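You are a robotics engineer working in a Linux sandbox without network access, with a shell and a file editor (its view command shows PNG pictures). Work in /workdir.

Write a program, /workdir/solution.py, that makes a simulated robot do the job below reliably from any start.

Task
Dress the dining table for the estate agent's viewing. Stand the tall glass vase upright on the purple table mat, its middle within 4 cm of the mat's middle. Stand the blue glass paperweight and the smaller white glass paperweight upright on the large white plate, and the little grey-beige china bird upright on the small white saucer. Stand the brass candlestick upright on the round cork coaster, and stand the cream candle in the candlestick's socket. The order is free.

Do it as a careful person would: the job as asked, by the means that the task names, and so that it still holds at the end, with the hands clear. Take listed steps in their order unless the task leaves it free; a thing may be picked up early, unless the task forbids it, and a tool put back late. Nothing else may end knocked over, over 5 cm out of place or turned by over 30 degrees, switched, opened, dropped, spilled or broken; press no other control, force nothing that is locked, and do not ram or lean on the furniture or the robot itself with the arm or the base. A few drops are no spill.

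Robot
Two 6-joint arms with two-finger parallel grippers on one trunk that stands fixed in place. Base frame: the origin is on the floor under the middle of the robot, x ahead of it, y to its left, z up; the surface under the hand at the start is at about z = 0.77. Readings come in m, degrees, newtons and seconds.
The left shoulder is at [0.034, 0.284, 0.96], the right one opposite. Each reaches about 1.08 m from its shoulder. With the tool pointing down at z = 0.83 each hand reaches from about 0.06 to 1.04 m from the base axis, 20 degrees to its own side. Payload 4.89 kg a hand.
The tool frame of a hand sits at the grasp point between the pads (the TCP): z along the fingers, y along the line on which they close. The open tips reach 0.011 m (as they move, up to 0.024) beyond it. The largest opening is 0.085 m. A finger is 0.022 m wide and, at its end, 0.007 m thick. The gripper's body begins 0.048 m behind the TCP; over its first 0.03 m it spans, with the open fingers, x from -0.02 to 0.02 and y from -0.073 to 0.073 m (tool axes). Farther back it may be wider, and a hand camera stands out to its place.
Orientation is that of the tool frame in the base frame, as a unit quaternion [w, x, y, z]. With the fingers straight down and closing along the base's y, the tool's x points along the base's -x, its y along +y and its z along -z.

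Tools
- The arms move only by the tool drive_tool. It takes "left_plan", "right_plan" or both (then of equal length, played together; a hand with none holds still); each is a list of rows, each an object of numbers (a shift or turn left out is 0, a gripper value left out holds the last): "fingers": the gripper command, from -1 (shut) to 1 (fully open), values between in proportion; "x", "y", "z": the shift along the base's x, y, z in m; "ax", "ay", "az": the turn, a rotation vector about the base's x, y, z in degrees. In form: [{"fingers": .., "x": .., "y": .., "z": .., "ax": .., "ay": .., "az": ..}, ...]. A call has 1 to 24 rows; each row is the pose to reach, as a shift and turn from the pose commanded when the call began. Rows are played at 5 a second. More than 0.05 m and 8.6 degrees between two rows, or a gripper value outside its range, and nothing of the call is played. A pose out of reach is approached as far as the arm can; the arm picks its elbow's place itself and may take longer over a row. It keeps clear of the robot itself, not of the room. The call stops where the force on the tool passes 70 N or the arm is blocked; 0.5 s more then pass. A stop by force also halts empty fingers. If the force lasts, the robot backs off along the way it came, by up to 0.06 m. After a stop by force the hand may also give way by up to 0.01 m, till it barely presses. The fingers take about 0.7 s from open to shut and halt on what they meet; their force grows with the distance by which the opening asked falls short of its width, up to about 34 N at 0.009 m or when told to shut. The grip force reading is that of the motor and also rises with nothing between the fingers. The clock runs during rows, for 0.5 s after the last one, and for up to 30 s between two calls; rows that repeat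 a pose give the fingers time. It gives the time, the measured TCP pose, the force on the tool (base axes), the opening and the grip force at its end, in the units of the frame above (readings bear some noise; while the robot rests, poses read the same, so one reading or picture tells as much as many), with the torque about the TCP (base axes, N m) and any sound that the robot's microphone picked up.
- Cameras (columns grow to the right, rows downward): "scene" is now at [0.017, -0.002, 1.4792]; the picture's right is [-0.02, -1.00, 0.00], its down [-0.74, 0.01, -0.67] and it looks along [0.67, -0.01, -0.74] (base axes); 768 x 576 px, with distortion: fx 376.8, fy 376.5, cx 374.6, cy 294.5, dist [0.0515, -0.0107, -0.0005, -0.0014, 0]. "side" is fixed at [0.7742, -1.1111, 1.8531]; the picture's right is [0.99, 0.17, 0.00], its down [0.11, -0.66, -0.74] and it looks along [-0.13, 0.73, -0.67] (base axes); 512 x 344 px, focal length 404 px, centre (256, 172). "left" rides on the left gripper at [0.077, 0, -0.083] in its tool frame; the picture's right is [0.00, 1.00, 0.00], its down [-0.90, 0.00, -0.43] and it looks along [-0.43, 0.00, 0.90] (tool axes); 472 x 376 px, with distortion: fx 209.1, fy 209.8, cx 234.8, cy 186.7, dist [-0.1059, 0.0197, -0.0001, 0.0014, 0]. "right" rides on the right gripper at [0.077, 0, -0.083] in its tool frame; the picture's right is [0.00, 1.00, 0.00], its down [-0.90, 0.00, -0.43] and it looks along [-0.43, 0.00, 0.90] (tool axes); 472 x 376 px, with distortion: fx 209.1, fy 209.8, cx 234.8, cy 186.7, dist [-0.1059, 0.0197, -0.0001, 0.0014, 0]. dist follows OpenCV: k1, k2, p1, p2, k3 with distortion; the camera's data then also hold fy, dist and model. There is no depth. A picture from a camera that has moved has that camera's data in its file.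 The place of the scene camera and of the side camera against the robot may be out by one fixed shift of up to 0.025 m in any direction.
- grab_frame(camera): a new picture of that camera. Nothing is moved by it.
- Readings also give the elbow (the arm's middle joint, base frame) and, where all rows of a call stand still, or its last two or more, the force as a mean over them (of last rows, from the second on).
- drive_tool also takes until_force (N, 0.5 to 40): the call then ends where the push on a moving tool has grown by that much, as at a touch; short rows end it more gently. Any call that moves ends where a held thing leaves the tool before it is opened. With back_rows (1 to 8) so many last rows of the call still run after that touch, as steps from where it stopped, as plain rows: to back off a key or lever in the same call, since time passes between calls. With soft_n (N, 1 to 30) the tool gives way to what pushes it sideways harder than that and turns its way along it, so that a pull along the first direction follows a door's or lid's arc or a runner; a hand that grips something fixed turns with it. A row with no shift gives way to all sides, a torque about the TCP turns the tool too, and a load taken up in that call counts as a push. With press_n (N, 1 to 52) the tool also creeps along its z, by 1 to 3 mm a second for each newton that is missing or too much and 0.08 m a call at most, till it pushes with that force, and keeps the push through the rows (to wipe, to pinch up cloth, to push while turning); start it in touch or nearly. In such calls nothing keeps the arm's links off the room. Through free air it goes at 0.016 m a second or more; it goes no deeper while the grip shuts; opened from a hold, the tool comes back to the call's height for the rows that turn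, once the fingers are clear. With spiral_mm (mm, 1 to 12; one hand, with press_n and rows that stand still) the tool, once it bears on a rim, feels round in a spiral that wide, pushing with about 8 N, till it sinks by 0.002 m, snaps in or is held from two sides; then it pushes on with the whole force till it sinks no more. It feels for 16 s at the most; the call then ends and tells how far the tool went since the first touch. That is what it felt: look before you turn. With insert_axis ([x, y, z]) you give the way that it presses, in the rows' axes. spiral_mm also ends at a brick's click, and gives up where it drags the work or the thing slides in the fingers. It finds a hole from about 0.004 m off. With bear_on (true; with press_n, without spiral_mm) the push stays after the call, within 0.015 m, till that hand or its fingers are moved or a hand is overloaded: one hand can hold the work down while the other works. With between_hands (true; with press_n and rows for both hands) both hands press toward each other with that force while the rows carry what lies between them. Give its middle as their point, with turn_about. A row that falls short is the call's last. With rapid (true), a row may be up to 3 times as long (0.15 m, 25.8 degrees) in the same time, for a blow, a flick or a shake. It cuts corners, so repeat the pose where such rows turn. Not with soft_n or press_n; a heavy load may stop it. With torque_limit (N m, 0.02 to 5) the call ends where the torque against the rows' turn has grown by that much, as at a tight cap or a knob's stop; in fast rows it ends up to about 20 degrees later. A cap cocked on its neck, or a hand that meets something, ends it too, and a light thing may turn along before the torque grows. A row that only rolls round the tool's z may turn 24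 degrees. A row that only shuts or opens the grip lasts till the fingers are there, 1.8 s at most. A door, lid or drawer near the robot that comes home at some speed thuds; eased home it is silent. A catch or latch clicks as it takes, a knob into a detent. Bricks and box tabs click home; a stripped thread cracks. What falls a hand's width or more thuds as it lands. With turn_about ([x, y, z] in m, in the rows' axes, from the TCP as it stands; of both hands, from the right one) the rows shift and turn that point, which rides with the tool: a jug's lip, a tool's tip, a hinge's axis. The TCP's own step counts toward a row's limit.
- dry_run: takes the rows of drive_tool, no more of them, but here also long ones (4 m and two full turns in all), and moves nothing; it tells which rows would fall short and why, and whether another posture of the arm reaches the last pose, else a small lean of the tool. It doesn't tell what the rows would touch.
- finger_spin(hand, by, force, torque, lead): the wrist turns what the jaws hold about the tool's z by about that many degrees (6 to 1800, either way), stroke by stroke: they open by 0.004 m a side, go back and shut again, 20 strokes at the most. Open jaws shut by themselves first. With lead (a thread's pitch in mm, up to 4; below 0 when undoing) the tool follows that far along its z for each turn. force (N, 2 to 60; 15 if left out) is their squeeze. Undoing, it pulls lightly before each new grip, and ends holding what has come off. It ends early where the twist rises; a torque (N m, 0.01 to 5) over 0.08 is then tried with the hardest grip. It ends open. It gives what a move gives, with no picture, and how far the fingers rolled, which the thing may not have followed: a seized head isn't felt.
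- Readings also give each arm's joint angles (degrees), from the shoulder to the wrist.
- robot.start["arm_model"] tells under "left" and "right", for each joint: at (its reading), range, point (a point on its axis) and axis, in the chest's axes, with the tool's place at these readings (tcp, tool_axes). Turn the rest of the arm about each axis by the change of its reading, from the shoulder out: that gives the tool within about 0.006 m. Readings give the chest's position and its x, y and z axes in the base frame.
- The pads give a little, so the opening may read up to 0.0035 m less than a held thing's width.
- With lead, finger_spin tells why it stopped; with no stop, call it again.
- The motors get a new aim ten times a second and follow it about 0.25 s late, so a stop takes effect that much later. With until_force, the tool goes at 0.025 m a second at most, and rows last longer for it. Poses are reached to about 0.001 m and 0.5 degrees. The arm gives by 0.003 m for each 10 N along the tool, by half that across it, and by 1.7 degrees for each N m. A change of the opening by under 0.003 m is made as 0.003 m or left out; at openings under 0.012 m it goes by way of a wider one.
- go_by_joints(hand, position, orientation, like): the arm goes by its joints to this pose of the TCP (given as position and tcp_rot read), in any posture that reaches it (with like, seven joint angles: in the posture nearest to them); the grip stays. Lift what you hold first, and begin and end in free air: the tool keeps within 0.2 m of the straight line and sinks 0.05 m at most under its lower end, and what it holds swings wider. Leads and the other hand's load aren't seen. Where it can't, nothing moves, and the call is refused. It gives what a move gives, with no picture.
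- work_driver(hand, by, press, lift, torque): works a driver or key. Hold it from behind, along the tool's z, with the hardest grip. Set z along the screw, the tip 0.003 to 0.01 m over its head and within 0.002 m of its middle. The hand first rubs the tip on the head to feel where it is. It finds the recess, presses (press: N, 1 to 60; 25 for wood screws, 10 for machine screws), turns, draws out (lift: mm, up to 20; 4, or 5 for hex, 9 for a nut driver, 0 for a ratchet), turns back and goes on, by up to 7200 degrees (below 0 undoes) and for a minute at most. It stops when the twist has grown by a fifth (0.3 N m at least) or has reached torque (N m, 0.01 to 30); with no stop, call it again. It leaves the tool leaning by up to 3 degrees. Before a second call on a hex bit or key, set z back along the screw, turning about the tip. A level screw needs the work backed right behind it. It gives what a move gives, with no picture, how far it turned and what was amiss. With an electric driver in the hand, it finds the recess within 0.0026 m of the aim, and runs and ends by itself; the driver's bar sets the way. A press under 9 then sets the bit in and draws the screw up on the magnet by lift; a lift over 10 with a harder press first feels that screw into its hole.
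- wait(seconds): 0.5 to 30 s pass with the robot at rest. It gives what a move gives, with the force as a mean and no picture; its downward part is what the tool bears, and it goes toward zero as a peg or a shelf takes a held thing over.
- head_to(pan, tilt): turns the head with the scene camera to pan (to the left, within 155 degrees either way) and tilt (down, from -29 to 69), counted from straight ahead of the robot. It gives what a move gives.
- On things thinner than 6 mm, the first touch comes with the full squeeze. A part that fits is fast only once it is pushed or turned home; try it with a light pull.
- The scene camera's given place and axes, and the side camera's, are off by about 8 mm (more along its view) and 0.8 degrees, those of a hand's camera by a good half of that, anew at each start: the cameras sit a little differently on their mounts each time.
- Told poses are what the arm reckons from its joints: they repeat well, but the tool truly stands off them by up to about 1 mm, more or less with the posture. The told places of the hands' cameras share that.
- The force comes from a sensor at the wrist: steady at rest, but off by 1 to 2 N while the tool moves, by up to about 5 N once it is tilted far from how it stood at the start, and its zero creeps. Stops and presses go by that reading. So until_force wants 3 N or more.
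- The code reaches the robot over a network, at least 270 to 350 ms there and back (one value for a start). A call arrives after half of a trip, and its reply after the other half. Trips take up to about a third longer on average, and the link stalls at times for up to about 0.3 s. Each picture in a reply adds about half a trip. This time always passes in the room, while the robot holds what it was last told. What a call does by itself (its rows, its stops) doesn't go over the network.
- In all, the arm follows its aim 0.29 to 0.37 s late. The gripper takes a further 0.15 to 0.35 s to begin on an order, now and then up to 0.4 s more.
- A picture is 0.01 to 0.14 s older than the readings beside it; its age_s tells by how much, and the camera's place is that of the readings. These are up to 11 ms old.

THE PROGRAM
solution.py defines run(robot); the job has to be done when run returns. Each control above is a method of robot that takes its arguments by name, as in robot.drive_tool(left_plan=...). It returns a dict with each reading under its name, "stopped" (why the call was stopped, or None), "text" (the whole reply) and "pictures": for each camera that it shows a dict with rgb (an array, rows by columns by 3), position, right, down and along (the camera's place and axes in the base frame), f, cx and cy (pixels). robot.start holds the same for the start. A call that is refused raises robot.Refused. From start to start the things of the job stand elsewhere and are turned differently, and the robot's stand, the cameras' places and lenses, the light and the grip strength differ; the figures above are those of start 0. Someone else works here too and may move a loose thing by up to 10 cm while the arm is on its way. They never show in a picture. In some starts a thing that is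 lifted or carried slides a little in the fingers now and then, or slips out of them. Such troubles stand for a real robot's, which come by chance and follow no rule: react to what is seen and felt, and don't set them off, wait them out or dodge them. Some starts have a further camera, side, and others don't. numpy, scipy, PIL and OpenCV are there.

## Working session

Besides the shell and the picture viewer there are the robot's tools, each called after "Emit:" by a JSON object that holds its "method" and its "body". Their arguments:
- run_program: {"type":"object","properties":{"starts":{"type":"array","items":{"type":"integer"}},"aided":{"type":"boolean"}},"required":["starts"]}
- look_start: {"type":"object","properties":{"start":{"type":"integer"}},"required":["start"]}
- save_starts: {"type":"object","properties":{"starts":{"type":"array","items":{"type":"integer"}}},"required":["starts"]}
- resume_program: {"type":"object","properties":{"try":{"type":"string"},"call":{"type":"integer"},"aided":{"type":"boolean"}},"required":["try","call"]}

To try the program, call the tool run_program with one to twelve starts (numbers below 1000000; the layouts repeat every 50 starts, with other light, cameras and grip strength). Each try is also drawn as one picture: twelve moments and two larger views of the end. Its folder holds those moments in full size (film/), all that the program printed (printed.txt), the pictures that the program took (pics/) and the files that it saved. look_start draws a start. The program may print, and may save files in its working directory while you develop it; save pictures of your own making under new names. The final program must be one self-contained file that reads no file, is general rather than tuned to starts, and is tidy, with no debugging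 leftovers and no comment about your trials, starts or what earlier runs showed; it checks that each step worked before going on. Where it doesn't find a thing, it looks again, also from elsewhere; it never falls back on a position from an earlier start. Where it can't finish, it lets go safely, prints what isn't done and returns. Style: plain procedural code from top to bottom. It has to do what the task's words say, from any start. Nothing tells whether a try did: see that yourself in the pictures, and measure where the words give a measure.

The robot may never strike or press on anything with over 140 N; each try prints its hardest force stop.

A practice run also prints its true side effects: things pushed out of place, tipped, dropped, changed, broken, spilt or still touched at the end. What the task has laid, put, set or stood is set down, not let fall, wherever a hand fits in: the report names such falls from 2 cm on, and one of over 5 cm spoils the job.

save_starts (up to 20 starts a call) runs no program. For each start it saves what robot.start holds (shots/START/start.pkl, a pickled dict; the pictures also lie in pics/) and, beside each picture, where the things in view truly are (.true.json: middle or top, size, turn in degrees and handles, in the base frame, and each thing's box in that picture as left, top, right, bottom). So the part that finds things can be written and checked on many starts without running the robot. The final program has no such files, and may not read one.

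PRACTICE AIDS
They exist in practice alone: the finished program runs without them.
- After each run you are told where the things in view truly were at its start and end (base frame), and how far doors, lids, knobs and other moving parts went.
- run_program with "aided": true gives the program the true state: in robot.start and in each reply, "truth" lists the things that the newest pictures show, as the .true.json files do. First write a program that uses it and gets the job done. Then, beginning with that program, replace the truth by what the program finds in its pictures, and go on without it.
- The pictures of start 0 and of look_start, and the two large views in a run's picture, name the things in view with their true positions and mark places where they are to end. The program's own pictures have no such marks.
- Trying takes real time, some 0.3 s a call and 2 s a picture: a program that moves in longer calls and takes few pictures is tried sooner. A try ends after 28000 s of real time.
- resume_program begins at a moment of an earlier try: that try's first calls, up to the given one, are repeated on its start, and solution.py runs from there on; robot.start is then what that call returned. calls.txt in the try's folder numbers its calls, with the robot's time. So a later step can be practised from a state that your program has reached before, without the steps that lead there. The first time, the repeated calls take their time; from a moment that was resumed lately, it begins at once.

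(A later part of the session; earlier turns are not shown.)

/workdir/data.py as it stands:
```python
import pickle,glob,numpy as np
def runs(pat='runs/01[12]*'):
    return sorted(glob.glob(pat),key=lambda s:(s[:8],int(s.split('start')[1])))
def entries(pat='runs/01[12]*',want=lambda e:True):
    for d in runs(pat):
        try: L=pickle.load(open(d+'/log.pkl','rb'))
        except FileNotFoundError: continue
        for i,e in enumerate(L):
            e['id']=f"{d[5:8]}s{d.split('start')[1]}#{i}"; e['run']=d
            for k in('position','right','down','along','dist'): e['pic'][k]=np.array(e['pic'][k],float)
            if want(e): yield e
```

```bash
cd /workdir && cat src/a_head.py src/b_arm.py
```

```text
"""Dress the dining table: vase, paperweights, bird, candlestick and candle."""
from itertools import product

import cv2
import numpy as np
from scipy import ndimage
from scipy.optimize import least_squares
from scipy.spatial.transform import Rotation

TABLE = 0.77
SEAT = 0.776              # top of the mat and the coaster, floor of the plate and the saucer
UP = np.array([0.0, 0.0, 1.0])
SIDE = {"left": 1, "right": -1}
FULL_OPENING = 0.085
CAMERA_IN_HAND = np.array([0.077, 0.0, -0.083])

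VASE_RADIUS, VASE_HEIGHT = 0.061, 0.338
STICK_HEIGHT, CUP_RADIUS, SOCKET_RADIUS = 0.139, 0.014, 0.011
CANDLE_LENGTH, CANDLE_RADIUS = 0.194, 0.0105
INSERTED = 0.015          # a candle that has sunk this far is in the socket
SIGHT_GAP = 0.025         # with its foot this far above the socket, the candle leaves the socket in sight

# What things are stood on, with the radius within which they stand at the height SEAT.
SUPPORTS = {"mat": 0.13, "plate": 0.09, "saucer": 0.05, "coaster": 0.05}

# The room that a standing thing takes, as upright cylinders: (radius, height).
BULK = {
    "vase": [(VASE_RADIUS, VASE_HEIGHT)],
    "blue": [(0.038, 0.055), (0.028, 0.071)],
    "white": [(0.03, 0.046)],
    "bird": [(0.032, 0.053), (0.05, 0.04)],
    "stick": [(0.045, 0.014), (0.028, 0.025), (0.02, STICK_HEIGHT)],
    "salt": [(0.02, 0.088)],
    "candle": [(CANDLE_RADIUS, CANDLE_LENGTH)],
}
# The raised rims of the china: (inner radius, outer radius, height).
RIMS = {"plate": (0.085, 0.137, 0.025), "saucer": (0.05, 0.076, 0.02)}

state = {}                # the robot, its newest readings, where the things are, what is held


class Trouble(Exception):
    """A step did not work and has to be taken up again from a fresh look."""


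# ---------------------------------------------------------------- geometry

def unit(v):
    return v / np.linalg.norm(v, axis=-1, keepdims=True)


def turn(axis, degrees):
    return Rotation.from_rotvec(np.asarray(axis, float) * degrees, degrees=True).as_matrix()


def heading(degrees):
    return np.array([np.cos(np.radians(degrees)), np.sin(np.radians(degrees)), 0.0])


def bearing(v):
    return np.degrees(np.arctan2(v[1], v[0]))


def angle_between(rot_a, rot_b):
    return np.degrees(Rotation.from_matrix(rot_b @ rot_a.T).magnitude())


def aim(yaw=0.0, tilt=0.0):
    """Tool axes with the fingers swung up from straight down by tilt, toward the heading yaw."""
    return turn(UP, yaw) @ turn([0, 1, 0], -tilt) @ np.diag([-1.0, 1.0, -1.0])


def flat(v):
    return float(np.hypot(v[0], v[1]))


def at_height(p, z):
    return np.array([p[0], p[1], z])


# ---------------------------------------------------------------- arm model and clearance

def opposite(hand):
    return "left" if hand == "right" else "right"


def arm_base(hand):
    return np.array([0.06, 0.42 * SIDE[hand], 0.96])


def tip_reach(width):
    """How far the fingertips stand beyond the TCP at this opening."""
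    return np.sqrt(0.0575 ** 2 - (width / 2 - 0.0055) ** 2) - 0.033


def posture(hand, places, rots):
    """Elbow-up solution for tool poses: slack to the joint limits (degrees), roll joint, link points."""
    side, base = SIDE[hand], arm_base(hand)
    upper, fore, offset = 0.425, 0.392, 0.134
    along = rots[:, :, 2]
    wrist3 = places - 0.242 * along
    rho = np.hypot(*(wrist3 - base)[:, :2].T)
    pan = np.arctan2(*(wrist3 - base)[:, 1::-1].T) + side * np.arcsin(np.minimum(1, offset / rho))
    out = np.stack([np.cos(pan), np.sin(pan), 0 * pan], 1)
    across = np.cross(UP, out)
    link = unit(np.cross(along, across) + 1e-9)
    wrist2 = wrist3 - 0.1 * link
    u, v = np.sum((wrist2 - base) * out, 1), wrist2[:, 2] - base[2]
    span = np.hypot(u, v)
    bend = np.arccos(np.clip((span ** 2 - upper ** 2 - fore ** 2) / (2 * upper * fore), -1, 1))
    lean = np.arctan2(u, v) - np.arctan2(fore * np.sin(bend), upper + fore * np.cos(bend))
    pitch = np.degrees(np.arctan2(link[:, 2], np.sum(link * out, 1)) + lean + bend)
    swing = np.degrees(np.arccos(np.clip(np.sum(along * across, 1), -1, 1)))
    roll = np.degrees(np.arctan2(-np.sum(rots[:, :, 1] * link, 1), -np.sum(rots[:, :, 0] * link, 1)))
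    slack = np.min([(0.808 - span) * 400, (rho - 0.2) * 400, 150 - np.degrees(bend), 250 - pitch, pitch - 30,
                    65 - np.abs(swing - 90), 172 - np.abs(roll)], 0)
    wrist1 = wrist2 + 0.127 * side * across
    elbow = base + upper * (np.sin(lean)[:, None] * out + np.cos(lean)[:, None] * UP)
    return slack, roll, (wrist3, wrist2, wrist1, elbow)


def body(hand, places, rots, width, load=()):
    """Spheres that cover the hand, its load and the arm: slack, roll, centres and radii."""
    slack, roll, (wrist3, wrist2, wrist1, elbow) = posture(hand, places, rots)
    tip = tip_reach(width)
    tool = [(0, s * y, z, r) for s in (1, -1) for y, z, r in (
        (width / 2 + 0.001, tip - 0.008, 0.011), (width / 2 + 0.012, tip - 0.034, 0.017),
        (0.044 + 0.15 * width, -0.055, 0.02))]
    tool += [(0, 0, -0.072, 0.028), (0.077, 0, -0.088, 0.025), (0.05, 0, -0.11, 0.025)]
    tool += [(0, 0, -z, 0.045) for z in (0.11, 0.15, 0.19, 0.23, 0.265)]
    tool = np.array(tool + list(load))
    centres = [places[:, None] + np.einsum("nij,mj->nmi", rots, tool[:, :3])]
    for a, b, shares in ((wrist3, wrist2, (0.5, 1.0)), (wrist2, wrist1, (0.35, 0.7, 1.1)),
                         (wrist1, elbow, np.linspace(0.12, 1, 8))):
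        centres.append(a[:, None] + np.array(shares)[:, None] * (b - a)[:, None])
    centres = np.concatenate(centres, 1)
    radii = np.r_[tool[:, 3], np.full(centres.shape[1] - len(tool), 0.052)]
    over_table = np.ones(len(radii), bool)
    over_table[[0, 1, 3, 4]] = False
    over_table[len(tool) - len(load):len(tool)] = False
    return slack, roll, centres, radii, over_table


def lying(thing):
    return thing["rot"][2, 2] < 0.7


def cylinders(skip=()):
    """The things on the table as rows of x, y, radius and top height."""
    rows = [(9.0, 9.0, 0.0, TABLE)]
    for name, thing in state["things"].items():
        foot = thing["foot"]
        if name in RIMS:
            inner, outer, height = RIMS[name]
            rows += [(*(foot + (inner + outer) / 2 * heading(a))[:2], (outer - inner) / 2, TABLE + height)
                     for a in range(0, 360, 15)]
        elif name in BULK and name not in skip and lying(thing):
            for radius, length in BULK[name]:
                spots = foot + np.arange(0, length + 0.005, 0.012)[:, None] * thing["rot"][:, 2]
                rows += [(x, y, radius, z + radius) for x, y, z in spots]
        elif name in BULK and name not in skip:
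            rows += [(*foot[:2], radius, foot[2] + height) for radius, height in BULK[name]]
    return np.array(rows)


def clearance(hand, places, rots, width, load=(), skip=(), other_arm=True):
    """Slack to the joint limits and the free distance (m) at each of the tool poses."""
    slack, roll, centres, radii, over_table = body(hand, places, rots, width, load)
    things = cylinders(skip)
    aside = np.linalg.norm(centres[:, :, None, :2] - things[:, :2], axis=3) - things[:, 2]
    above = centres[:, :, None, 2] - things[:, 3]
    gap = np.where((aside > 0) & (above > 0), np.hypot(aside, above), np.maximum(aside, above))
    free = (gap.min(2) - radii).min(1)
    free = np.minimum(free, (centres[:, over_table, 2] - TABLE - radii[over_table]).min(1))
    if other_arm:
        other = opposite(hand)
        p, rot = pose(other)
        _, _, theirs, their_radii, _ = body(other, p[None], rot[None], opening(other), load_of(other))
        apart = np.linalg.norm(centres[:, :, None] - theirs[0], axis=3) - radii[:, None] - their_radii
        free = np.minimum(free, apart.min((1, 2)))
    return slack, roll, free


# ---------------------------------------------------------------- moving

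def command(name, **arguments):
    reply = getattr(state["robot"], name)(**arguments)
    state["now"].update(reply)
    return reply


def pose(hand):
    w, x, y, z = state["now"][hand + "_tcp_rot"]
    return np.array(state["now"][hand + "_position"], float), Rotation.from_quat([x, y, z, w]).as_matrix()


def opening(hand):
    return state["now"][hand + "_gripper_width"]


def force(hand):
    return np.array(state["now"][hand + "_contact_force"], float)


def load_of(hand):
    return state["held"][hand]["spheres"] if hand in state["held"] else ()


def held_thing(hand):
    """Where the thing in this hand is now."""
    (p, rot), held = pose(hand), state["held"][hand]
    return {"foot": p + rot @ held["foot"], "rot": rot @ held["rot"]}


def fingers(width):
    return float(np.clip(2 * width / FULL_OPENING - 1, -1, 1))


def sample(stops, step, step_degrees, count=None):
    """Tool poses along straight legs through the stops, the first stop left out."""
    places, rots = [], []
    for (p, rot), (q, rot_to) in zip(stops, stops[1:]):
        swing = Rotation.from_matrix(rot_to @ rot.T).as_rotvec()
        size = max(np.linalg.norm(q - p) / step, np.degrees(np.linalg.norm(swing)) / step_degrees)
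        n = count or int(np.ceil(size - 0.02))
        for share in np.arange(1, n + 1) / max(n, 1):
            places.append(p + share * (q - p))
            rots.append(Rotation.from_rotvec(share * swing).as_matrix() @ rot)
    if not places:
        places, rots = [stops[-1][0]], [stops[-1][1]]
    return np.array(places), np.array(rots)


def play(tracks, width=None, **options):
    """Drive one or both hands through equally long tracks of poses; returns why it stopped, or None."""
    origin = {hand: pose(hand) for hand in tracks}
    length = len(next(iter(tracks.values()))[0])
    per_call = int(np.ceil(length / np.ceil(length / 24)))
    for first in range(0, length, per_call):
        plans = {}
        for hand, (places, rots) in tracks.items():
            p, rot = origin[hand]
            rows = []
            for q, rot_to in zip(places[first:first + per_call], rots[first:first + per_call]):
                swing = Rotation.from_matrix(rot_to @ rot.T).as_rotvec(degrees=True)
                rows.append(dict(zip(("x", "y", "z", "ax", "ay", "az"), map(float, np.r_[q - p, swing]))))
                origin[hand] = q, rot_to
            if width is not None:
                rows[0]["fingers"] = fingers(width)
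            plans[hand + "_plan"] = rows
        stopped = command("drive_tool", **plans, **options)["stopped"]
        if stopped:
            return stopped
    return None


def go(hand, place, rot=None, step=0.03, width=None, **options):
    """Move in a straight line to a pose."""
    start = pose(hand)
    goal = (np.asarray(place, float), start[1] if rot is None else rot)
    return play({hand: sample([start, goal], step, 7)}, width, **options)


def go_both(goals, step=0.04, width=None, **options):
    legs = {hand: [pose(hand), goal] for hand, goal in goals.items()}
    count = max(len(sample(leg, step, 7)[0]) for leg in legs.values())
    return play({hand: sample(leg, step, 7, count) for hand, leg in legs.items()}, width, **options)


def shift(hands, by, step, **options):
    """Move one or both hands by the same vector, which leaves their hold on each other as it is."""
    return go_both({hand: (pose(hand)[0] + by, pose(hand)[1]) for hand in hands}, step, **options)


def set_jaws(hands, width):
    command("drive_tool", **{hand + "_plan": [{"fingers": fingers(width)}] for hand in hands})


def routes(hand, start, goal):
    """Ways from one tool pose to another, the short and low ones first."""
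    (p, rot), (q, rot_to) = start, goal
    base = arm_base(hand)
    yield [start, goal]
    half = Rotation.from_rotvec(Rotation.from_matrix(rot_to @ rot.T).as_rotvec() / 2).as_matrix() @ rot
    across = np.cross(UP, unit(at_height(q - p, 0) + 1e-9))
    for rise in (0.0, 0.02, 0.04, 0.07, 0.11, 0.16, 0.24, 0.34):
        z = max(p[2], q[2]) + rise
        if hand in state["held"] and rise < 0.03:
            for aside in (0.04, -0.04, 0.08, -0.08, 0.12, -0.12, 0.17, -0.17):
                for first, last in ((0.3, 0.7), (0.0, 0.7), (0.3, 1.0), (0.0, 1.0)):
                    a, b = (at_height(p + share * (q - p), z) + aside * across for share in (first, last))
                    if min(a[0], b[0]) > min(p[0], q[0], state["edge"] + 0.07) - 0.001:
                        yield [start, (at_height(p, z), rot), (a, rot), (b, rot_to), (at_height(q, z), rot_to), goal]
        for draw_in in (0.0, 0.12):
            a, b = (at_height(e, z) - draw_in * unit(at_height(e - base, 0)) for e in (p, q))
            yield [start, (a, rot), (b, rot_to), goal]
            for share in (0.85, 0.65):
                via = at_height(base + share * ((p + q) / 2 - base), z)
                yield [start, (a, rot), (via, half), (b, rot_to), goal]
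            via = np.array([0.55, 0.36 * SIDE[hand], z])
            yield [start, (a, rot), (via, aim(0, 20)), (b, rot_to), goal]


def travel(hand, place, rot, width=None, margin=0.03, skip=(), step=0.04):
    """Take the hand, with what it holds, to a pose by a way that keeps clear of everything."""
    start, goal = pose(hand), (np.asarray(place, float), rot)
    span = max(opening(hand), width or 0)
    ends = np.array([start[0], goal[0]]), np.array([start[1], goal[1]])
    end_slack, _, end_free = clearance(hand, *ends, span, load_of(hand), skip)
    best, best_excess = None, -np.inf
    for stops in routes(hand, start, goal):
        places, rots = sample(stops, 0.015, 5)
        slack, roll, free = clearance(hand, places, rots, span, load_of(hand), skip)
        if slack.min() < min(0, end_slack.min() - 0.5) or np.abs(np.diff(roll)).max(initial=0) > 60:
            continue
        from_ends = np.linalg.norm(places[:, None] - ends[0], axis=2)
        wanted = np.minimum(margin, (end_free - 0.003 + 0.3 * from_ends).min(1))
        excess = (free - wanted).min()
        if excess > best_excess:
            best, best_excess = stops, excess
        if excess >= 0:
            break
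    if best_excess < -0.6 * margin:
        raise Trouble(f"no clear way for the {hand} hand")
    stopped = play({hand: sample(best, step, 7)}, width)
    if stopped or np.linalg.norm(pose(hand)[0] - goal[0]) > 0.015:
        raise Trouble(f"the {hand} hand was held up: {stopped}")


def park_pose(hand):
    return np.array([0.42, 0.52 * SIDE[hand], 1.18]), aim(0, 10)


def park(hand):
    if np.linalg.norm(pose(hand)[0] - park_pose(hand)[0]) > 0.02:
        travel(hand, *park_pose(hand), margin=0.04)
```

```bash
cd /workdir && cat src/c_vision.py
```

```text
# ---------------------------------------------------------------- what the things look like

def ring(radius, z, count=60):
    angles = np.linspace(0, 2 * np.pi, count, endpoint=False)
    return np.stack([radius * np.cos(angles), radius * np.sin(angles), np.full(count, z)], 1)


def turned(*profile, count=60):
    """Points of a convex solid of revolution, from pairs of radius and height."""
    return np.concatenate([ring(radius, z, count) for radius, z in profile])


def oval(centre, radii, pitch=0.0):
    ball = turned(*[(np.sin(a), np.cos(a)) for a in np.linspace(0, np.pi, 17)], count=28)
    points = centre + (ball * radii) @ turn([0, 1, 0], -pitch).T
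    return np.maximum(points, [-1, -1, 0])


def box(xs, ys, zs):
    return np.array(list(product(xs, ys, zs)))


# Each shape is a list of convex parts, in axes that have their origin in the middle of its foot.
SHAPES = {
    "vase": [ring(0.0585, VASE_HEIGHT - 0.001)],
    "mat": [box((-0.109, 0.109), (-0.146, 0.146), (0.005,))],
    "plate": [ring(0.135, 0.0245, 90)],
    "saucer": [ring(0.075, 0.0195)],
    "coaster": [ring(0.0497, 0.005)],
    "blue": [oval([0, 0, 0.036], [0.0347] * 3)],
    "white": [oval([0, 0, 0.0195], [0.0297, 0.0297, 0.0265])],
    "bird": [turned((1, 0), (1, 0.006)) * [0.0285, 0.021, 1], oval([0.0015, 0, 0.021], [0.024, 0.0155, 0.018], 15),
             oval([0.0185, 0, 0.0425], [0.0105] * 3), oval([-0.0305, 0, 0.028], [0.0195, 0.007, 0.003], -24)],
    "stick": [turned((0.0455, 0.001), (0.014, 0.024)), turned((0.007, 0.045), (0.013, 0.08), count=24),
              turned((0.021, 0.106), (0.008, 0.097), count=36), turned((0.012, 0.107), (CUP_RADIUS, STICK_HEIGHT), count=36)],
    "candle": [turned((CANDLE_RADIUS, 0), (CANDLE_RADIUS, 0.179), (0.002, CANDLE_LENGTH), count=36)],
    "salt": [turned((0.016, 0), (0.017, 0.055), (0.016, 0.08), (0.008, 0.088), count=36)],
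}

# Colours against the wood of the table, as (pale, green, bright): the middle, and the spread.
COLOURS = {
    "wood": ((0.0, -0.005, -0.05), (0.17, 0.03, 0.35)),
    "pale": ((0.48, 0.075, 0.3), (0.11, 0.045, 0.32)),
    "blue": ((0.80, 0.13, 0.0), (0.09, 0.04, 0.35)),
    "purple": ((0.68, -0.3, -0.25), (0.17, 0.11, 0.3)),
    "brass": ((-0.08, 0.21, 0.05), (0.25, 0.07, 0.5)),
    "cork": ((0.19, 0.09, 0.12), (0.06, 0.025, 0.14)),
    "black": ((0.45, 0.04, -1.1), (0.25, 0.08, 0.33)),
}
# The colour that fills a thing, and the colour that its edge is told by.
LOOKS = {"vase": ("line", "line"), "mat": ("purple", "purple"), "plate": ("china", "china"), "saucer": ("china", "china"),
         "coaster": ("cork", "cork"), "blue": ("blue", "glossy"), "white": ("pale", "glossy"),
         "bird": ("pale", "glossy"), "stick": ("brass", "brass"), "candle": ("pale", "pale"), "salt": ("pale", "glossy")}
# How a thing's colour differs from the china that it stands on, as weights that give 1 at its edge.
TINTS = {"blue": (9, 0, 0), "white": (0, -50, 0), "bird": (-22, 0, 0)}


# ---------------------------------------------------------------- pictures

def project(view, points):
    """Pixel positions of points; those behind the camera or far aside land outside the picture."""
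    local = (points - view["position"]) @ view["axes"]
    depth = np.maximum(local[..., 2], 1e-3)
    x, y = local[..., 0] / depth, local[..., 1] / depth
    k1, k2, p1, p2, k3 = view["dist"]
    rr = np.minimum(x * x + y * y, 3.0)
    gain = 1 + rr * (k1 + rr * (k2 + rr * k3))
    u = x * gain + 2 * p1 * x * y + p2 * (rr + 2 * x * x)
    v = y * gain + 2 * p2 * x * y + p1 * (rr + 2 * y * y)
    return np.clip(np.stack([u, v], -1) * view["focal"] + view["centre"], -2000, 3000)


def read(image, pixels):
    """The image at a table of pixel positions, zero outside it."""
    return cv2.remap(image, pixels.astype(np.float32), None, cv2.INTER_LINEAR)


def table_grid(xs, ys, step):
    x, y = np.meshgrid(np.arange(*xs, step), np.arange(*ys, step), indexing="ij")
    return np.stack([x, y, np.full(x.shape, TABLE)], -1)


def develop(camera, picture):
    """Turn a picture into a view: the camera as calibrated, colours against the wood, and what the robot hides."""
    shift_by, turn_by = state["mounts"].get(camera, (np.zeros(3), np.eye(3)))
    axes = np.array([picture["right"], picture["down"], picture["along"]], float).T
    view = {"camera": camera, "position": picture["position"] + axes @ shift_by, "axes": axes @ turn_by,
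            "focal": np.array([picture["f"], picture.get("fy", picture["f"])]),
            "centre": np.array([picture["cx"], picture["cy"]]), "dist": picture.get("dist", np.zeros(5))}
    logs = np.log(cv2.GaussianBlur(picture["rgb"].astype(np.float32), (0, 0), 0.6) + 6)
    colour = logs @ np.array([[-0.55, -0.83, 0], [-0.28, 1.38, 1], [0.83, -0.55, 0]], np.float32)
    samples = read(colour, project(view, table_grid((0.45, 1.2), (-0.8, 0.8), 0.008))).reshape(-1, 3)
    wood = samples[(samples[:, 0] < -0.35) & (samples[:, 2] > 3.5)]
    if len(wood) > 300 or camera not in state["wood"]:
        state["wood"][camera] = np.median(wood, 0) if len(wood) else np.array([-0.57, -0.11, 4.7], np.float32)
    view["colour"] = colour - state["wood"][camera]
    view["bright"] = view["colour"][..., 2].copy()
    smooth = cv2.GaussianBlur(view["colour"], (0, 0), 0.7)
    odds = {name: np.exp(-0.5 * (((smooth - middle) / spread) ** 2).sum(2)) / np.prod(spread) ** 0.5
            for name, (middle, spread) in COLOURS.items()}
    total = sum(odds.values()) + 1e-5
    view["share"] = {name: (value / total).astype(np.float32) for name, value in odds.items()}
    view["share"]["china"] = view["share"]["pale"] + view["share"]["blue"]
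    view["share"]["glossy"] = sum(view["share"][name] for name in ("china", "black", "cork"))
    view["seen"] = 1 - robot_mask(view).astype(np.float32)
    return view


def pad(hand, side):
    """Corners of a finger's pad in the tool's axes."""
    width = opening(hand)
    tip = tip_reach(width)
    return box((-0.011, 0.011), (side * width / 2, side * (width / 2 + 0.0075)), (tip - 0.037, tip))


def paint(mask, view, points):
    ahead = points[unit(points - view["position"]) @ view["axes"][:, 2] > 0.2]
    if len(ahead):
        cv2.fillConvexPoly(mask, cv2.convexHull(project(view, ahead).round().astype(np.int32)), 1)


def robot_mask(view):
    mask = np.zeros(view["colour"].shape[:2], np.uint8)
    ball = turned(*[(np.sin(a), np.cos(a)) for a in np.linspace(0, np.pi, 7)], count=12)
    for hand in SIDE:
        p, rot = pose(hand)
        if hand == view["camera"]:
            dark = cv2.morphologyEx((view["share"]["black"] > 0.5).astype(np.uint8), cv2.MORPH_OPEN, np.ones((7, 7)))
            labels, _ = ndimage.label(dark)
            mask |= np.isin(labels, labels[-1][labels[-1] > 0])
            for side in (1, -1):
                paint(mask, view, p + pad(hand, side) @ rot.T)
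            continue
        _, _, centres, radii, _ = body(hand, p[None], rot[None], opening(hand))
        for centre, radius in zip(centres[0], radii):
            paint(mask, view, centre + (radius + 0.008) * ball)
    return cv2.dilate(mask, np.ones((5, 5)))


# ---------------------------------------------------------------- fitting shapes to a view

def outline(view, parts, count=80):
    """Points along the silhouette of convex parts, and its outward normals in the picture."""
    hulls = []
    for points in parts:
        pixels = project(view, points).astype(np.float32)
        order = cv2.convexHull(pixels, returnPoints=False)[:, 0]
        order = np.r_[order, order[0]]
        along = np.r_[0, np.cumsum(np.linalg.norm(np.diff(pixels[order], axis=0), axis=1))]
        hulls.append((points[order], pixels[order], along))
    spacing = sum(along[-1] for _, _, along in hulls) / count + 1e-6
    found, normals = [], []
    for k, (points, _, along) in enumerate(hulls):
        marks = np.arange(0.5 * spacing, along[-1], spacing)[:, None] + np.array([0, -0.3, 0.3]) * spacing
        spots = np.stack([np.interp(marks % (along[-1] + 1e-9), along, c) for c in points.T], -1)
        pixels = project(view, spots)
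        keep = np.ones(len(spots), bool)
        for _, other, _ in hulls[:k] + hulls[k + 1:]:
            edge, offset = np.diff(other, axis=0), pixels[:, :1] - other[:-1]
            inset = (edge[:, 0] * offset[..., 1] - edge[:, 1] * offset[..., 0]) / (np.linalg.norm(edge, axis=1) + 1e-9)
            keep &= inset.min(1) < -1
        found.append(spots[keep, 0])
        normals.append(unit(pixels[keep, 2] - pixels[keep, 1] + 1e-9)[:, ::-1] * [1, -1])
    return np.concatenate(found), np.concatenate(normals)


def support(view, colour, points, normals, gaps):
    """How well the picture bears out each row of outline points, from 0 to 1; gaps are in pixels."""
    pixels = project(view, points)
    total = 0
    for gap in gaps:
        inner, outer = pixels - gap * normals, pixels + gap * normals
        if colour == "line":
            darker = np.minimum(read(view["bright"], inner), read(view["bright"], outer)) - read(view["bright"], pixels)
            total += np.clip(darker / min(0.4, 0.12 * (gap - 1.5)), 0, 1)
        else:
            total += np.maximum(read(view["share"][colour], inner) - read(view["share"][colour], outer), 0)
    seen = read(view["seen"], inner) * read(view["seen"], outer)
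    return (total * seen).sum(1) / len(gaps) / np.maximum(seen.sum(1), 0.5 * len(normals) + 1e-6)


def climb(judge, start, steps, rounds):
    """Pattern search with shrinking steps; judge scores many rows of parameters at once."""
    moves = np.array(list(product(*[(0, -step, step) if step else (0,) for step in steps])))
    best = np.array(start, float)
    for scale in 0.6 ** np.arange(rounds):
        for _ in range(5):
            k = int(np.argmax(judge(best + scale * moves, scale)))
            best = best + scale * moves[k]
            if k == 0:
                break
    return best


def placed(parts, place, yaw):
    return [place + points @ turn(UP, yaw).T for points in parts]


def pixel_size(view, point):
    return np.linalg.norm(point - view["position"]) / view["focal"][0]


def refine(view, parts, colour, place, yaw, step, yaw_step):
    """Settle a shape on the picture's edges: its place, its turn and its score."""
    size = pixel_size(view, place + parts[0].mean(0))
    finest = max(1.5, 0.002 / size)

    def judge(rows, scale):
        (x, y, heading_now), moved = rows[0], rows - rows[0]
        here = np.array([x, y, place[2]])
        points, normals = outline(view, placed(parts, here, heading_now), 140)
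        swing = np.radians(moved[:, 2, None, None]) * np.cross(UP, points - here)
        gap = max(finest, 1.3 * scale * step / size)
        gaps = (0.004 / size + 1.5,) if colour == "line" else (0.4 * gap, gap, 1.6 * gap)
        return support(view, colour, points + swing + (moved * [1, 1, 0])[:, None], normals, gaps)

    x, y, yaw = climb(judge, (*place[:2], yaw), (0.7 * step, 0.7 * step, 0.7 * yaw_step), 7)
    place = np.array([x, y, place[2]])
    points, normals = outline(view, placed(parts, place, yaw), 140)
    gap = 0.004 / size + 1.5 if colour == "line" else 1.4 * finest
    return place, yaw, float(support(view, colour, points[None], normals, (gap,))[0])


def silhouette(view, parts):
    mask = np.zeros(view["seen"].shape, np.uint8)
    for points in parts:
        paint(mask, view, points)
    return mask


def search(view, parts, looks, places, step, yaws=(0,), keep=4):
    """The best fits of a shape over the given places and turns, the best first."""
    fill, edge = looks
    middle = max(parts, key=lambda points: np.ptp(points, axis=0).prod()).mean(0) * UP
    likely = np.ones_like(view["seen"]) if fill == "line" else np.maximum(view["share"][fill], view["seen"] == 0)
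    places = places[read(cv2.dilate(likely, np.ones((7, 7))), project(view, places + middle)[None])[0] > 0.3]
    if not len(places):
        return []
    cells = np.floor(places[:, :2] / (0.25 * np.linalg.norm(places.mean(0) - view["position"]))) @ [1000, 1]
    rough = []
    for label in np.unique(cells):
        group = places[cells == label]
        anchor = group.mean(0)
        size = pixel_size(view, anchor + middle)
        gap = 0.004 / size + 1.5 if edge == "line" else 0.7 * step / size + 1
        for yaw in yaws:
            points, normals = outline(view, placed(parts, anchor, yaw), 48)
            if len(points):
                scores = support(view, edge, points + (group - anchor)[:, None], normals, (gap,))
                rough += [(scores[k], group[k], yaw) for k in np.argsort(-scores)[:3]]
    peaks, fits = [], []
    for _, place, yaw in sorted(rough, key=lambda fit: -fit[0]):
        if len(peaks) < keep and all(flat(place - p) > 0.03 or abs((yaw - y + 180) % 360 - 180) > 60 for p, y in peaks):
            peaks.append((place, yaw))
    for peak in peaks:
        place, yaw, score = refine(view, parts, edge, *peak, step, yaws[1] - yaws[0] if len(yaws) > 1 else 0)
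        inside = (silhouette(view, placed(parts, place, yaw)) > 0) & (view["seen"] > 0)
        if fill != "line":
            score *= min(1, view["share"][fill][inside].sum() / (0.6 * inside.sum() + 1))
        fits.append((score, place, yaw))
    return sorted(fits, key=lambda fit: -fit[0])


def calibrate_hand(hand, pictures):
    """Find where the hand's camera really sits, from the open fingertips in its pictures, the newest last."""
    state["mounts"].pop(hand, None)
    view = develop(hand, pictures[-1])
    view["seen"][:] = 1
    red = np.max([picture["rgb"][..., 0] for picture in pictures], 0)
    view["share"]["finger"] = np.clip(1 - red.astype(np.float32) / 170, 0, 1)
    p, rot = pose(hand)
    points, normals = outline(view, [p + pad(hand, side) @ rot.T for side in (1, -1)], 300)
    _, y, z = ((points - p) @ rot).T
    from_tip = tip_reach(opening(hand)) - z
    free = (from_tip < 0.011) | ((np.abs(y) < opening(hand) / 2 + 0.001) & (from_tip < 0.033))
    local, normals = (points[free] - view["position"]) @ view["axes"], normals[free]

    def judge(rows, scale):
        moved = local - rows[:, None, :3]
        moved -= np.radians(rows[:, 3, None, None]) * np.cross(UP, moved)
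        gap = max(1.0, 4 * scale)
        return support(view, "finger", view["position"] + moved @ view["axes"].T, normals, (0.4 * gap, gap, 1.6 * gap))

    span = np.arange(-0.018, 0.0181, 0.002)
    rows = np.array(list(product(span, span, 2 * span[4:-4], (0,))))
    best = climb(judge, rows[np.argmax(judge(rows, 1))], (0.0015, 0.0015, 0.002, 0.5), 7)
    state["mounts"][hand] = best[:3], turn(UP, best[3])
    return float(judge(best[None], 0.6)[0])
```

```bash
cd /workdir && cat src/d_find.py src/z_dev.py; cat lib.py mont.py
```

```text
# ---------------------------------------------------------------- finding the things

# In the order in which they are sought: the least score that counts as a find, and the step between the turns tried.
SOUGHT = {"plate": (0.45, 0), "saucer": (0.5, 0), "blue": (0.4, 0), "stick": (0.45, 0), "coaster": (0.45, 0),
          "vase": (0.28, 0), "mat": (0.4, 6), "candle": (0.55, 6), "bird": (0.35, 30), "salt": (0.5, 0),
          "white": (0.42, 0)}
LEAST_CANDLE_SCORE = 0.2
TABLE_MIDDLE = np.array([0.8, 0.0, TABLE])


def take_picture(camera):
    return state["robot"].grab_frame(camera=camera)["pictures"][camera]


def look(camera):
    return develop(camera, take_picture(camera))


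def parts_of(name, thing):
    return [thing["foot"] + points @ thing["rot"].T for points in SHAPES[name]]


def middle_of(name, thing):
    return thing["foot"] + (CANDLE_LENGTH / 2 if name == "candle" else 0) * thing["rot"][:, 2]


def isolate(view, name):
    """A copy of the view in which the other things are blanked out and bare china counts as background."""
    others = {**state["things"], **{held["name"]: held_thing(hand) for hand, held in state["held"].items()}}
    others.pop(name, None)
    seen, share = view["seen"].copy(), dict(view["share"])
    if name == "candle":
        seen *= silhouette(view, [table_grid((state["edge"] + 0.02, 1.3), (-0.9, 0.9), 0.03).reshape(-1, 3)])
    for other in sorted(others, key=lambda other: other in SUPPORTS):
        parts = parts_of(other, others[other])
        if other == "vase":
            seen *= 1 - 0.55 * silhouette(view, [np.concatenate(
                [parts[0] - depth * UP for depth in np.linspace(0, VASE_HEIGHT, 12)])])
            continue
        mask = cv2.dilate(silhouette(view, parts), np.ones((5, 5))) > 0
        if other not in SUPPORTS or name in SUPPORTS:
            seen[mask] = 0
            continue
        china = mask & (view["share"]["china"] > 0.5) & (seen > 0)
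        if other in RIMS and name in TINTS and china.sum() > 50:
            tint = cv2.GaussianBlur(view["colour"], (0, 0), 1.0) - np.median(view["colour"][china], 0)
            unlike = 0.5 + 0.5 * np.tanh(2 * (tint @ np.array(TINTS[name], np.float32) - 1))
            for colour in set(LOOKS[name]):
                share[colour] = np.where(mask, view["share"]["glossy"] * unlike, share[colour])
    return {**view, "seen": seen, "share": share}


def in_sight(view, name, thing):
    """The share of the thing's outline that this view would show."""
    points, _ = outline(view, parts_of(name, thing))
    return float(read(view["seen"], project(view, points)[None]).mean()) if len(points) else 0.0


def candidates(view, name, centre, reach, near_yaws=()):
    """Poses within reach of a centre, and near one of the turns if any are given, in which the thing fits the view."""
    step = 0.004 if name == "vase" else 0.007
    places = table_grid(*[(c - reach, c + reach + step / 2) for c in centre[:2]], step).reshape(-1, 3)
    places = places[(places[:, 0] > state["edge"] - 0.02) & (places[:, 0] < 1.25) & (np.abs(places[:, 1]) < 0.85)]
    for other, radius in SUPPORTS.items():
        if other in state["things"] and name not in SUPPORTS:
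            places[np.linalg.norm(places - state["things"][other]["foot"], axis=1) < radius, 2] = SEAT
    rest, offset = np.eye(3), np.zeros(3)
    if name == "candle":
        rest, offset = turn([0, 1, 0], 90), np.array([-CANDLE_LENGTH / 2, 0, CANDLE_RADIUS])
    yaw_step = SOUGHT[name][1]
    yaws = np.arange(0, 180 if name == "mat" else 360, yaw_step or 360)
    if near_yaws and yaw_step:
        yaws = [yaw + k * yaw_step for yaw in near_yaws for k in (-1, 0, 1)]
    parts = [offset + points @ rest.T for points in SHAPES[name]]
    fits = []
    for batch in np.array_split(places, len(places) // 30000 + 1) if len(places) else ():
        fits += search(view, parts, LOOKS[name], batch, step, yaws, keep=4 if reach > 0.05 else 3)
    return [{"foot": place + turn(UP, yaw) @ offset, "rot": turn(UP, yaw) @ rest, "yaw": yaw, "score": score}
            for score, place, yaw in sorted(fits, key=lambda fit: -fit[0])]


def weigh(views, name, guess):
    """Check a guess in all the views that would show it: their common fit and mean score, or None if none does."""
    fits, weights = [], []
    for view in views:
        shown = in_sight(view, name, guess)
        if shown > 0.3:
            yaws = (guess["yaw"], guess["yaw"] + 180) if name == "bird" else (guess["yaw"],)
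            found = candidates(view, name, middle_of(name, guess), 0.02, yaws)
            fits.append(found[0] if found else {**guess, "score": 0.0})
            weights.append(shown / pixel_size(view, middle_of(name, guess)))
    if not fits:
        return None
    scores, feet = (np.array([fit[key] for fit in fits]) for key in ("score", "foot"))
    trust = (scores * weights) ** 2 + 1e-9
    best = fits[int(np.argmax(trust))]
    foot = np.average(feet, 0, trust * (np.linalg.norm(feet - best["foot"], axis=1) < 0.015))
    return {**best, "foot": foot, "score": float(np.average(scores, weights=weights))}


def find(views, name, centre=TABLE_MIDDLE, reach=0.85):
    """Seek a thing around a centre, or on the whole table: its pose, or None."""
    views = [isolate(view, name) for view in views]
    guesses = [fit for view in views for fit in candidates(view, name, centre, reach)[:3]]
    if len(views) > 1:
        guesses = [weigh(views, name, guess) for guess in guesses if guess["score"] > 0.7 * SOUGHT[name][0]]
    best = max((guess for guess in guesses if guess), key=lambda guess: guess["score"], default=None)
    return best if best and best["score"] > SOUGHT[name][0] else None


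def follow(views, name, reach=0.13):
    """Bring a known thing's pose up to date, also if it has been moved; returns how far its foot is from before."""
    old = state["things"][name]
    new = weigh([isolate(view, name) for view in views], name, old)
    if new is None or new["score"] < 1.4 * SOUGHT[name][0]:
        wider = find(views, name, middle_of(name, old), reach)
        if wider and (new is None or wider["score"] > new["score"] + 0.05):
            new = wider
    if new is None or new["score"] < SOUGHT[name][0]:
        raise Trouble(f"the {name} is not to be seen where it was")
    state["things"][name] = new
    return flat(new["foot"] - old["foot"])


def table_edge(view):
    """Where the table's near edge is; its front face shows as 3 cm more of wood."""
    grid = table_grid((0.3, 0.7), (-0.4, 0.4), 0.005)
    pixels = project(view, grid)
    seen = read(view["seen"], pixels)
    wood = (read(view["share"]["wood"], pixels) * seen).sum(1) / (seen.sum(1) + 1)
    return float(grid[np.argmax(wood > 0.5), 0, 0]) + 0.03


def calibrate_scene(scene, hand_views):
    """Find where the head camera really sits, from the things that the hands' cameras see as well."""
    pixels, points = [], []
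    for name in ("plate", "saucer", "blue", "stick", "coaster", "vase"):
        rough = find([scene], name)
        exact = rough and find(hand_views, name, rough["foot"], 0.09)
        if exact:
            pixels.append(project(scene, np.concatenate(parts_of(name, rough)).mean(0)))
            points.append(np.concatenate(parts_of(name, exact)).mean(0))

    def misfit(mount):
        moved = {**scene, "position": scene["position"] + scene["axes"] @ mount[:3],
                 "axes": scene["axes"] @ turn(mount[3:], 1)}
        return np.r_[(project(moved, np.array(points)) - pixels).ravel(), mount[:3] / 0.02, mount[3:]]

    if points:
        mount = least_squares(misfit, np.zeros(6), loss="soft_l1", x_scale=[0.02] * 3 + [1] * 3).x
        state["mounts"]["scene"] = mount[:3], turn(mount[3:], 1)


def find_socket(view):
    """The middle of the socket's mouth as this view shows it."""
    follow([view], "stick")
    view = isolate(view, "stick")
    view["share"]["hole"] = np.clip(1 - np.exp(view["bright"]), 0, 1)
    top = state["things"]["stick"]["foot"] + STICK_HEIGHT * UP
    top, _, score = refine(view, [ring(SOCKET_RADIUS, 0)], "hole", top, 0, 0.003, 0)
    if score < 0.15:
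        raise Trouble("the socket is not to be seen")
    return top


def fit_candle(view, candle):
    """Settle an upright candle on a view: its height, and its place and lean across the view."""
    ahead = unit(at_height(candle["foot"] - view["position"], 0))
    shifts = np.array([UP, np.cross(UP, ahead)])

    def posed(row):
        return {**candle, "foot": candle["foot"] + row[:2] @ shifts, "rot": turn(ahead, row[2]) @ candle["rot"]}

    def judge(rows, scale):
        here, moved = posed(rows[0]), (rows - rows[0])[:, None]
        points, normals = outline(view, parts_of("candle", here), 240)
        points = points + moved[..., :2] @ shifts + np.cross(np.radians(moved[..., 2:]) * ahead, points - here["foot"])
        gap = max(1.5, 0.007 * scale / pixel_size(view, candle["foot"]))
        return support(view, "china", points, normals, (0.4 * gap, gap, 1.6 * gap))

    best = climb(judge, np.zeros(3), (0.004, 0.003, 1.5), 9)
    return {**posed(best), "score": float(judge(best[None], 0)[0])}


def take_stock(views):
    """Confirm the things that are known, and seek the rest all over the table."""
    things = state["things"]
    for name in [name for name in SOUGHT if name in things]:
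        if name == "candle" and not lying(things[name]):
            if max(fit_candle(view, things[name])["score"] for view in views) < LEAST_CANDLE_SCORE:
                del things[name]
            continue
        fit = weigh([isolate(view, name) for view in views], name, things[name])
        if fit and fit["score"] < SOUGHT[name][0]:
            del things[name]
        elif fit and flat(fit["foot"] - things[name]["foot"]) > 0.015:
            things[name] = fit
    for name in SOUGHT:
        fit = name not in things and find(views, name)
        if fit:
            things[name] = fit


# ---- development logging
import pickle, time, functools, traceback
LOG=[]; STACK=[]
def trace(*a):
    with open('trace.txt','a') as f: print(*a,file=f)
NAMES={'vase':'vase','mat':'mat','plate':'plate','bird':'bird','saucer':'saucer','candlestick':'stick','coaster':'coaster','candle':'candle','shaker':'salt'}
def truth_of(r):
    T={}
    for t in r.get('truth',[]):
        n=t['name']
        n=('blue' if t['size'][0]>0.07 else 'white') if n=='glass paperweight' else NAMES.get(n.split()[-1])
        if n: T[n]=t
    return T
def take_picture(cam):
    import copy
    r=state['robot'].grab_frame(camera=cam)
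    LOG.append(dict(tag='/'.join(STACK),cam=cam,pic=r['pictures'][cam],truth=truth_of(r),now={k:v for k,v in state['now'].items() if k not in('pictures','text','truth','arm_model')},
        state=copy.deepcopy({k:state[k] for k in('things','held','mounts','wood','edge') if k in state})))
    trace('   pic',len(LOG)-1,cam)
    return r['pictures'][cam]
_command=command; _last={}
def command(name,**a):
    r=_command(name,**a)
    if r['stopped'] and 'as much as was asked' not in r['stopped']: print('STOP',r['time_s'],'/'.join(STACK),r['stopped'][:70])
    n=state['now']; hs=[h for h in SIDE if h+'_plan' in a]; ch=[]
    for k,t in truth_of(r).items():
        if k in _last and (np.linalg.norm(np.array(t['centre'])-_last[k]['centre'])>0.0015 or t['tilt']!=_last[k]['tilt']): ch.append(f"{k}{t['centre']} y{t['yaw']:.0f} t{t['tilt']} f{t['foot_top_z'][0]}")
        _last[k]=t
    trace(f"{n['time_s']:.1f}",*[f"{h[0]}{len(a[h+'_plan'])} {np.round(pose(h)[0],4).tolist()} F{n[h+'_contact_force']} w{opening(h)}" for h in hs],(r['stopped'] or '')[11:60],*ch)
    return r
def brief(x):
    if isinstance(x,np.ndarray): return str(np.round(x,4).tolist()) if x.size<4 else '.'
    if isinstance(x,dict): return f"<{brief(x['foot'])} y{x.get('yaw',0):.0f} s{x.get('score',0):.2f} ax{brief(x['rot'][:,2])}>" if 'foot' in x else '.'
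    if isinstance(x,(list,tuple)): return '('+','.join(brief(y) for y in x[:4])+')'
    if isinstance(x,float): return f'{x:.4f}'
    return str(x) if not callable(x) else '.'
def watched(f,push):
    def g(*a,**k):
        if push: STACK.append(f.__name__+(':'+a[0] if a and isinstance(a[0],str) and a[0] not in SIDE else '')); trace('>>','/'.join(STACK))
        try:
            r=f(*a,**k)
            if not push or r is not None: trace('   =',f.__name__,*[x for x in a if isinstance(x,str)],brief(r),brief(state['things'][a[1]]) if f.__name__=='follow' else '')
            if f.__name__=='take_stock': trace(*[f"   {n} {brief(t)}\n" for n,t in state['things'].items()])
            if f.__name__=='try_socket': print(f'poke {r*1000:.1f}',end=' ')
            if f.__name__=='close_in' and not r: print('replan',a[0],end=' ')
            return r
        except Trouble as e: trace('   !',f.__name__,e); raise
        finally:
            if push: STACK.pop()
    return g
for _n in 'get_ready survey do_job close_in set_down inspect_candle turn_candle_round line_up try_socket watch_vase let_go glance'.split(): globals()[_n]=watched(globals()[_n],True)
for _n in 'follow calibrate_hand find_socket fit_candle take_stock level_vase'.split(): globals()[_n]=watched(globals()[_n],False)
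_note=note_candle
def note_candle(hand,c):
    _note(hand,c); trace('   in hand',brief(state['held'][hand]['foot']),brief(state['held'][hand]['rot'][:,2]))
_shift=shift
def shift(hands,by,step,**o):
    a=held_thing(hands[0])['foot'] if STACK and STACK[-1]=='try_socket' else None
    r=_shift(hands,by,step,**o)
    if a is not None: trace('   foot',brief(a),brief(held_thing(hands[0])['foot']))
    return r
_run=run
def run(robot):
    t0=time.time()
    try: _run(robot)
    except Exception: traceback.print_exc(file=__import__('sys').stdout)
    finally: pickle.dump(LOG,open('log.pkl','wb'))
    print('real',round(time.time()-t0),'robot',state['now']['time_s'])
import numpy as np,cv2,time
exec(''.join(open('/workdir/src/'+f).read() for f in('a_head.py','b_arm.py','c_vision.py','d_find.py','e_job.py')),globals())
from data import *
from mont import mont,lab
def reset(): state.update(things={},held={},mounts={},wood={},edge=0.4)
def setup(e): state['now']=e['now']
def logs(pat):
    cur=[]
    for e in entries(pat):
        if cur and cur[0]['run']!=e['run']: yield cur; cur=[]
        cur.append(e)
    if cur: yield cur
def draw(im,view,parts,col=(0,255,0),k=1):
    pts,_=outline(view,parts,200)
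    for q in project(view,pts): cv2.circle(im,tuple(((q+.5)*k).astype(int)),0 if k<2 else 1,col,-1)
reset()

def calib(L):
    reset()
    for h in SIDE:
        es=[e for e in L if e['cam']==h and e['tag'] in('park','overview','lookout')][:2]
        setup(es[-1]); calibrate_hand(h,[e['pic'] for e in es])
def shape_of(n,t):
    c=np.array(t['centre']); foot=at_height(c,t['foot_top_z'][0])
    if n=='candle':
        parts=[(p-[0,0,.097])@turn([0,1,0],90).T+[0,0,CANDLE_RADIUS] for p in SHAPES[n]]
        return parts,at_height(c,TABLE),t['yaw']-90
    if n=='bird': foot=foot+.009*heading(t['yaw'])
    return SHAPES[n],foot,{'bird':t['yaw'],'mat':t['yaw']+90}.get(n,0)

NAMES={'vase':'vase','mat':'mat','plate':'plate','bird':'bird','saucer':'saucer','candlestick':'stick','coaster':'coaster','candle':'candle','shaker':'salt'}
def named(ts):
    T={}
    for t in ts:
        n=t['name']; n=('blue' if t['size'][0]>0.07 else 'white') if n=='glass paperweight' else NAMES.get(n.split()[-1])
        if n: T[n]=t
    return T
def shots(cam,rng=range(60)):
    import json
    for s in rng:
        S=pickle.load(open(f'shots/{s}/start.pkl','rb'))
        pic=S['pictures'][cam]
        for k in('position','right','down','along','dist'):
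            if k in pic: pic[k]=np.array(pic[k],float)
        yield dict(id=f'shot{s}',cam=cam,pic=pic,now=S,tag='start',truth=named(json.load(open(f'shots/{s}/pics/000_{cam}.true.json'))['things']))

def truth_thing(n,t):
    c=np.array(t['centre'])
    if n=='candle' and t['tilt']>45:
        y=t['yaw']-90; return dict(foot=at_height(c-.097*heading(y),TABLE+CANDLE_RADIUS),rot=turn(UP,y)@turn([0,1,0],90),yaw=y)
    foot=at_height(c,t['foot_top_z'][0]); y={'bird':t['yaw'],'mat':t['yaw']+90}.get(n,0)
    if n=='bird': foot=foot+.009*heading(y)
    return dict(foot=foot,rot=turn(UP,y),yaw=y)
def view_of(e): setup(e); return develop(e['cam'],e['pic'])
def restore(e):
    import copy
    state.update(copy.deepcopy(e['state'])); state['now']=e['now']
    return develop(e['cam'],e['pic'])
def load(run): return list(entries(f'runs/{run}'))
def show(v,e,key,parts=(),crop=None,k=1):
    im=e['pic']['rgb'][:,:,::-1].copy()
    m=cv2.cvtColor((np.clip(v['share'][key],0,1)*255).astype(np.uint8),cv2.COLOR_GRAY2BGR); m[...,1]=m[...,1]*(.4+.6*v['seen']); m[...,2]=np.maximum(m[...,2],(1-v['seen'])*120)
    out=[]
    for I in(im,m):
        if k!=1: I=cv2.resize(I,None,fx=k,fy=k,interpolation=cv2.INTER_CUBIC)
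        for p,c in zip(parts,((0,255,0),(0,255,255),(255,255,0))): draw(I,v,p,c,k)
        if crop is not None: I=cv2.getRectSubPix(I,(472,376),tuple(map(float,project(v,crop)*k)))
        out.append(lab(I,e['id']+' '+e['tag'][-22:]))
    return out
import sys,pickle,cv2,numpy as np,glob
def mont(ims,cols,path,scale=1):
    h=max(i.shape[0] for i in ims); w=max(i.shape[1] for i in ims)
    ims=[cv2.copyMakeBorder(i,0,h-i.shape[0],0,w-i.shape[1],0) for i in ims]
    while len(ims)%cols: ims.append(ims[0]*0)
    m=np.vstack([np.hstack(ims[i:i+cols]) for i in range(0,len(ims),cols)])
    if scale!=1: m=cv2.resize(m,None,fx=scale,fy=scale,interpolation=cv2.INTER_AREA if scale<1 else cv2.INTER_CUBIC)
    cv2.imwrite(path,m)
def lab(im,t):
    im=np.ascontiguousarray(im); cv2.putText(im,t,(4,14),0,0.5,(0,255,0),1); return im
if __name__=='__main__':
    L=pickle.load(open(glob.glob(f'runs/{sys.argv[1]}*/log.pkl')[0],'rb'))
    keys=sys.argv[3:]
    ims=[lab(e['pic']['rgb'][:,:,::-1].copy(),f"{i} {e['cam']} {e['tag']}") for i,e in enumerate(L) if any(k==str(i) or (not k.isdigit() and k in e['cam']+' '+e['tag']) for k in keys)]
    mont(ims,int(sys.argv[2]),'viz/a.png')
```

```bash
cd /workdir && wc runs/014_start14/trace.txt; grep -n ">>\|truth\|TRUE" runs/014_start14/trace.txt | cut -c1-200 | head -150
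```

```text
  388  3168 21785 runs/014_start14/trace.txt
1:>> get_ready
15:>> survey
32:>> do_job:vase
33:>> do_job:vase/watch_vase
38:>> do_job:vase/glance
67:>> do_job:vase/watch_vase
72:>> do_job:vase/glance
79:>> do_job:blue
81:>> do_job:blue/close_in:blue
94:>> do_job:blue/glance
99:>> do_job:blue/glance
105:>> do_job:blue/set_down
112:>> do_job:white
113:>> do_job:white/close_in:white
127:>> let_go
128:>> let_go
132:>> survey
151:>> do_job:white
153:>> do_job:white/close_in:white
166:>> do_job:white/glance
171:>> do_job:white/glance
177:>> do_job:white/set_down
184:>> do_job:bird
186:>> do_job:bird/close_in:bird
199:>> do_job:bird/glance
204:>> do_job:bird/glance
210:>> do_job:bird/set_down
217:>> do_job:stick
218:>> do_job:stick/close_in:stick
231:>> do_job:stick/glance
236:>> do_job:stick/glance
242:>> do_job:stick/set_down
249:>> do_job:candle
250:>> do_job:candle/inspect_candle
254:>> do_job:candle/close_in:candle
268:>> do_job:candle/glance
274:>> do_job:candle/line_up
287:>> do_job:candle/try_socket
295:>> do_job:candle/line_up
308:>> do_job:candle/try_socket
322:>> do_job:candle/line_up
335:>> do_job:candle/try_socket
347:>> do_job:candle/line_up
354:>> do_job:candle/try_socket
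365:>> survey
```

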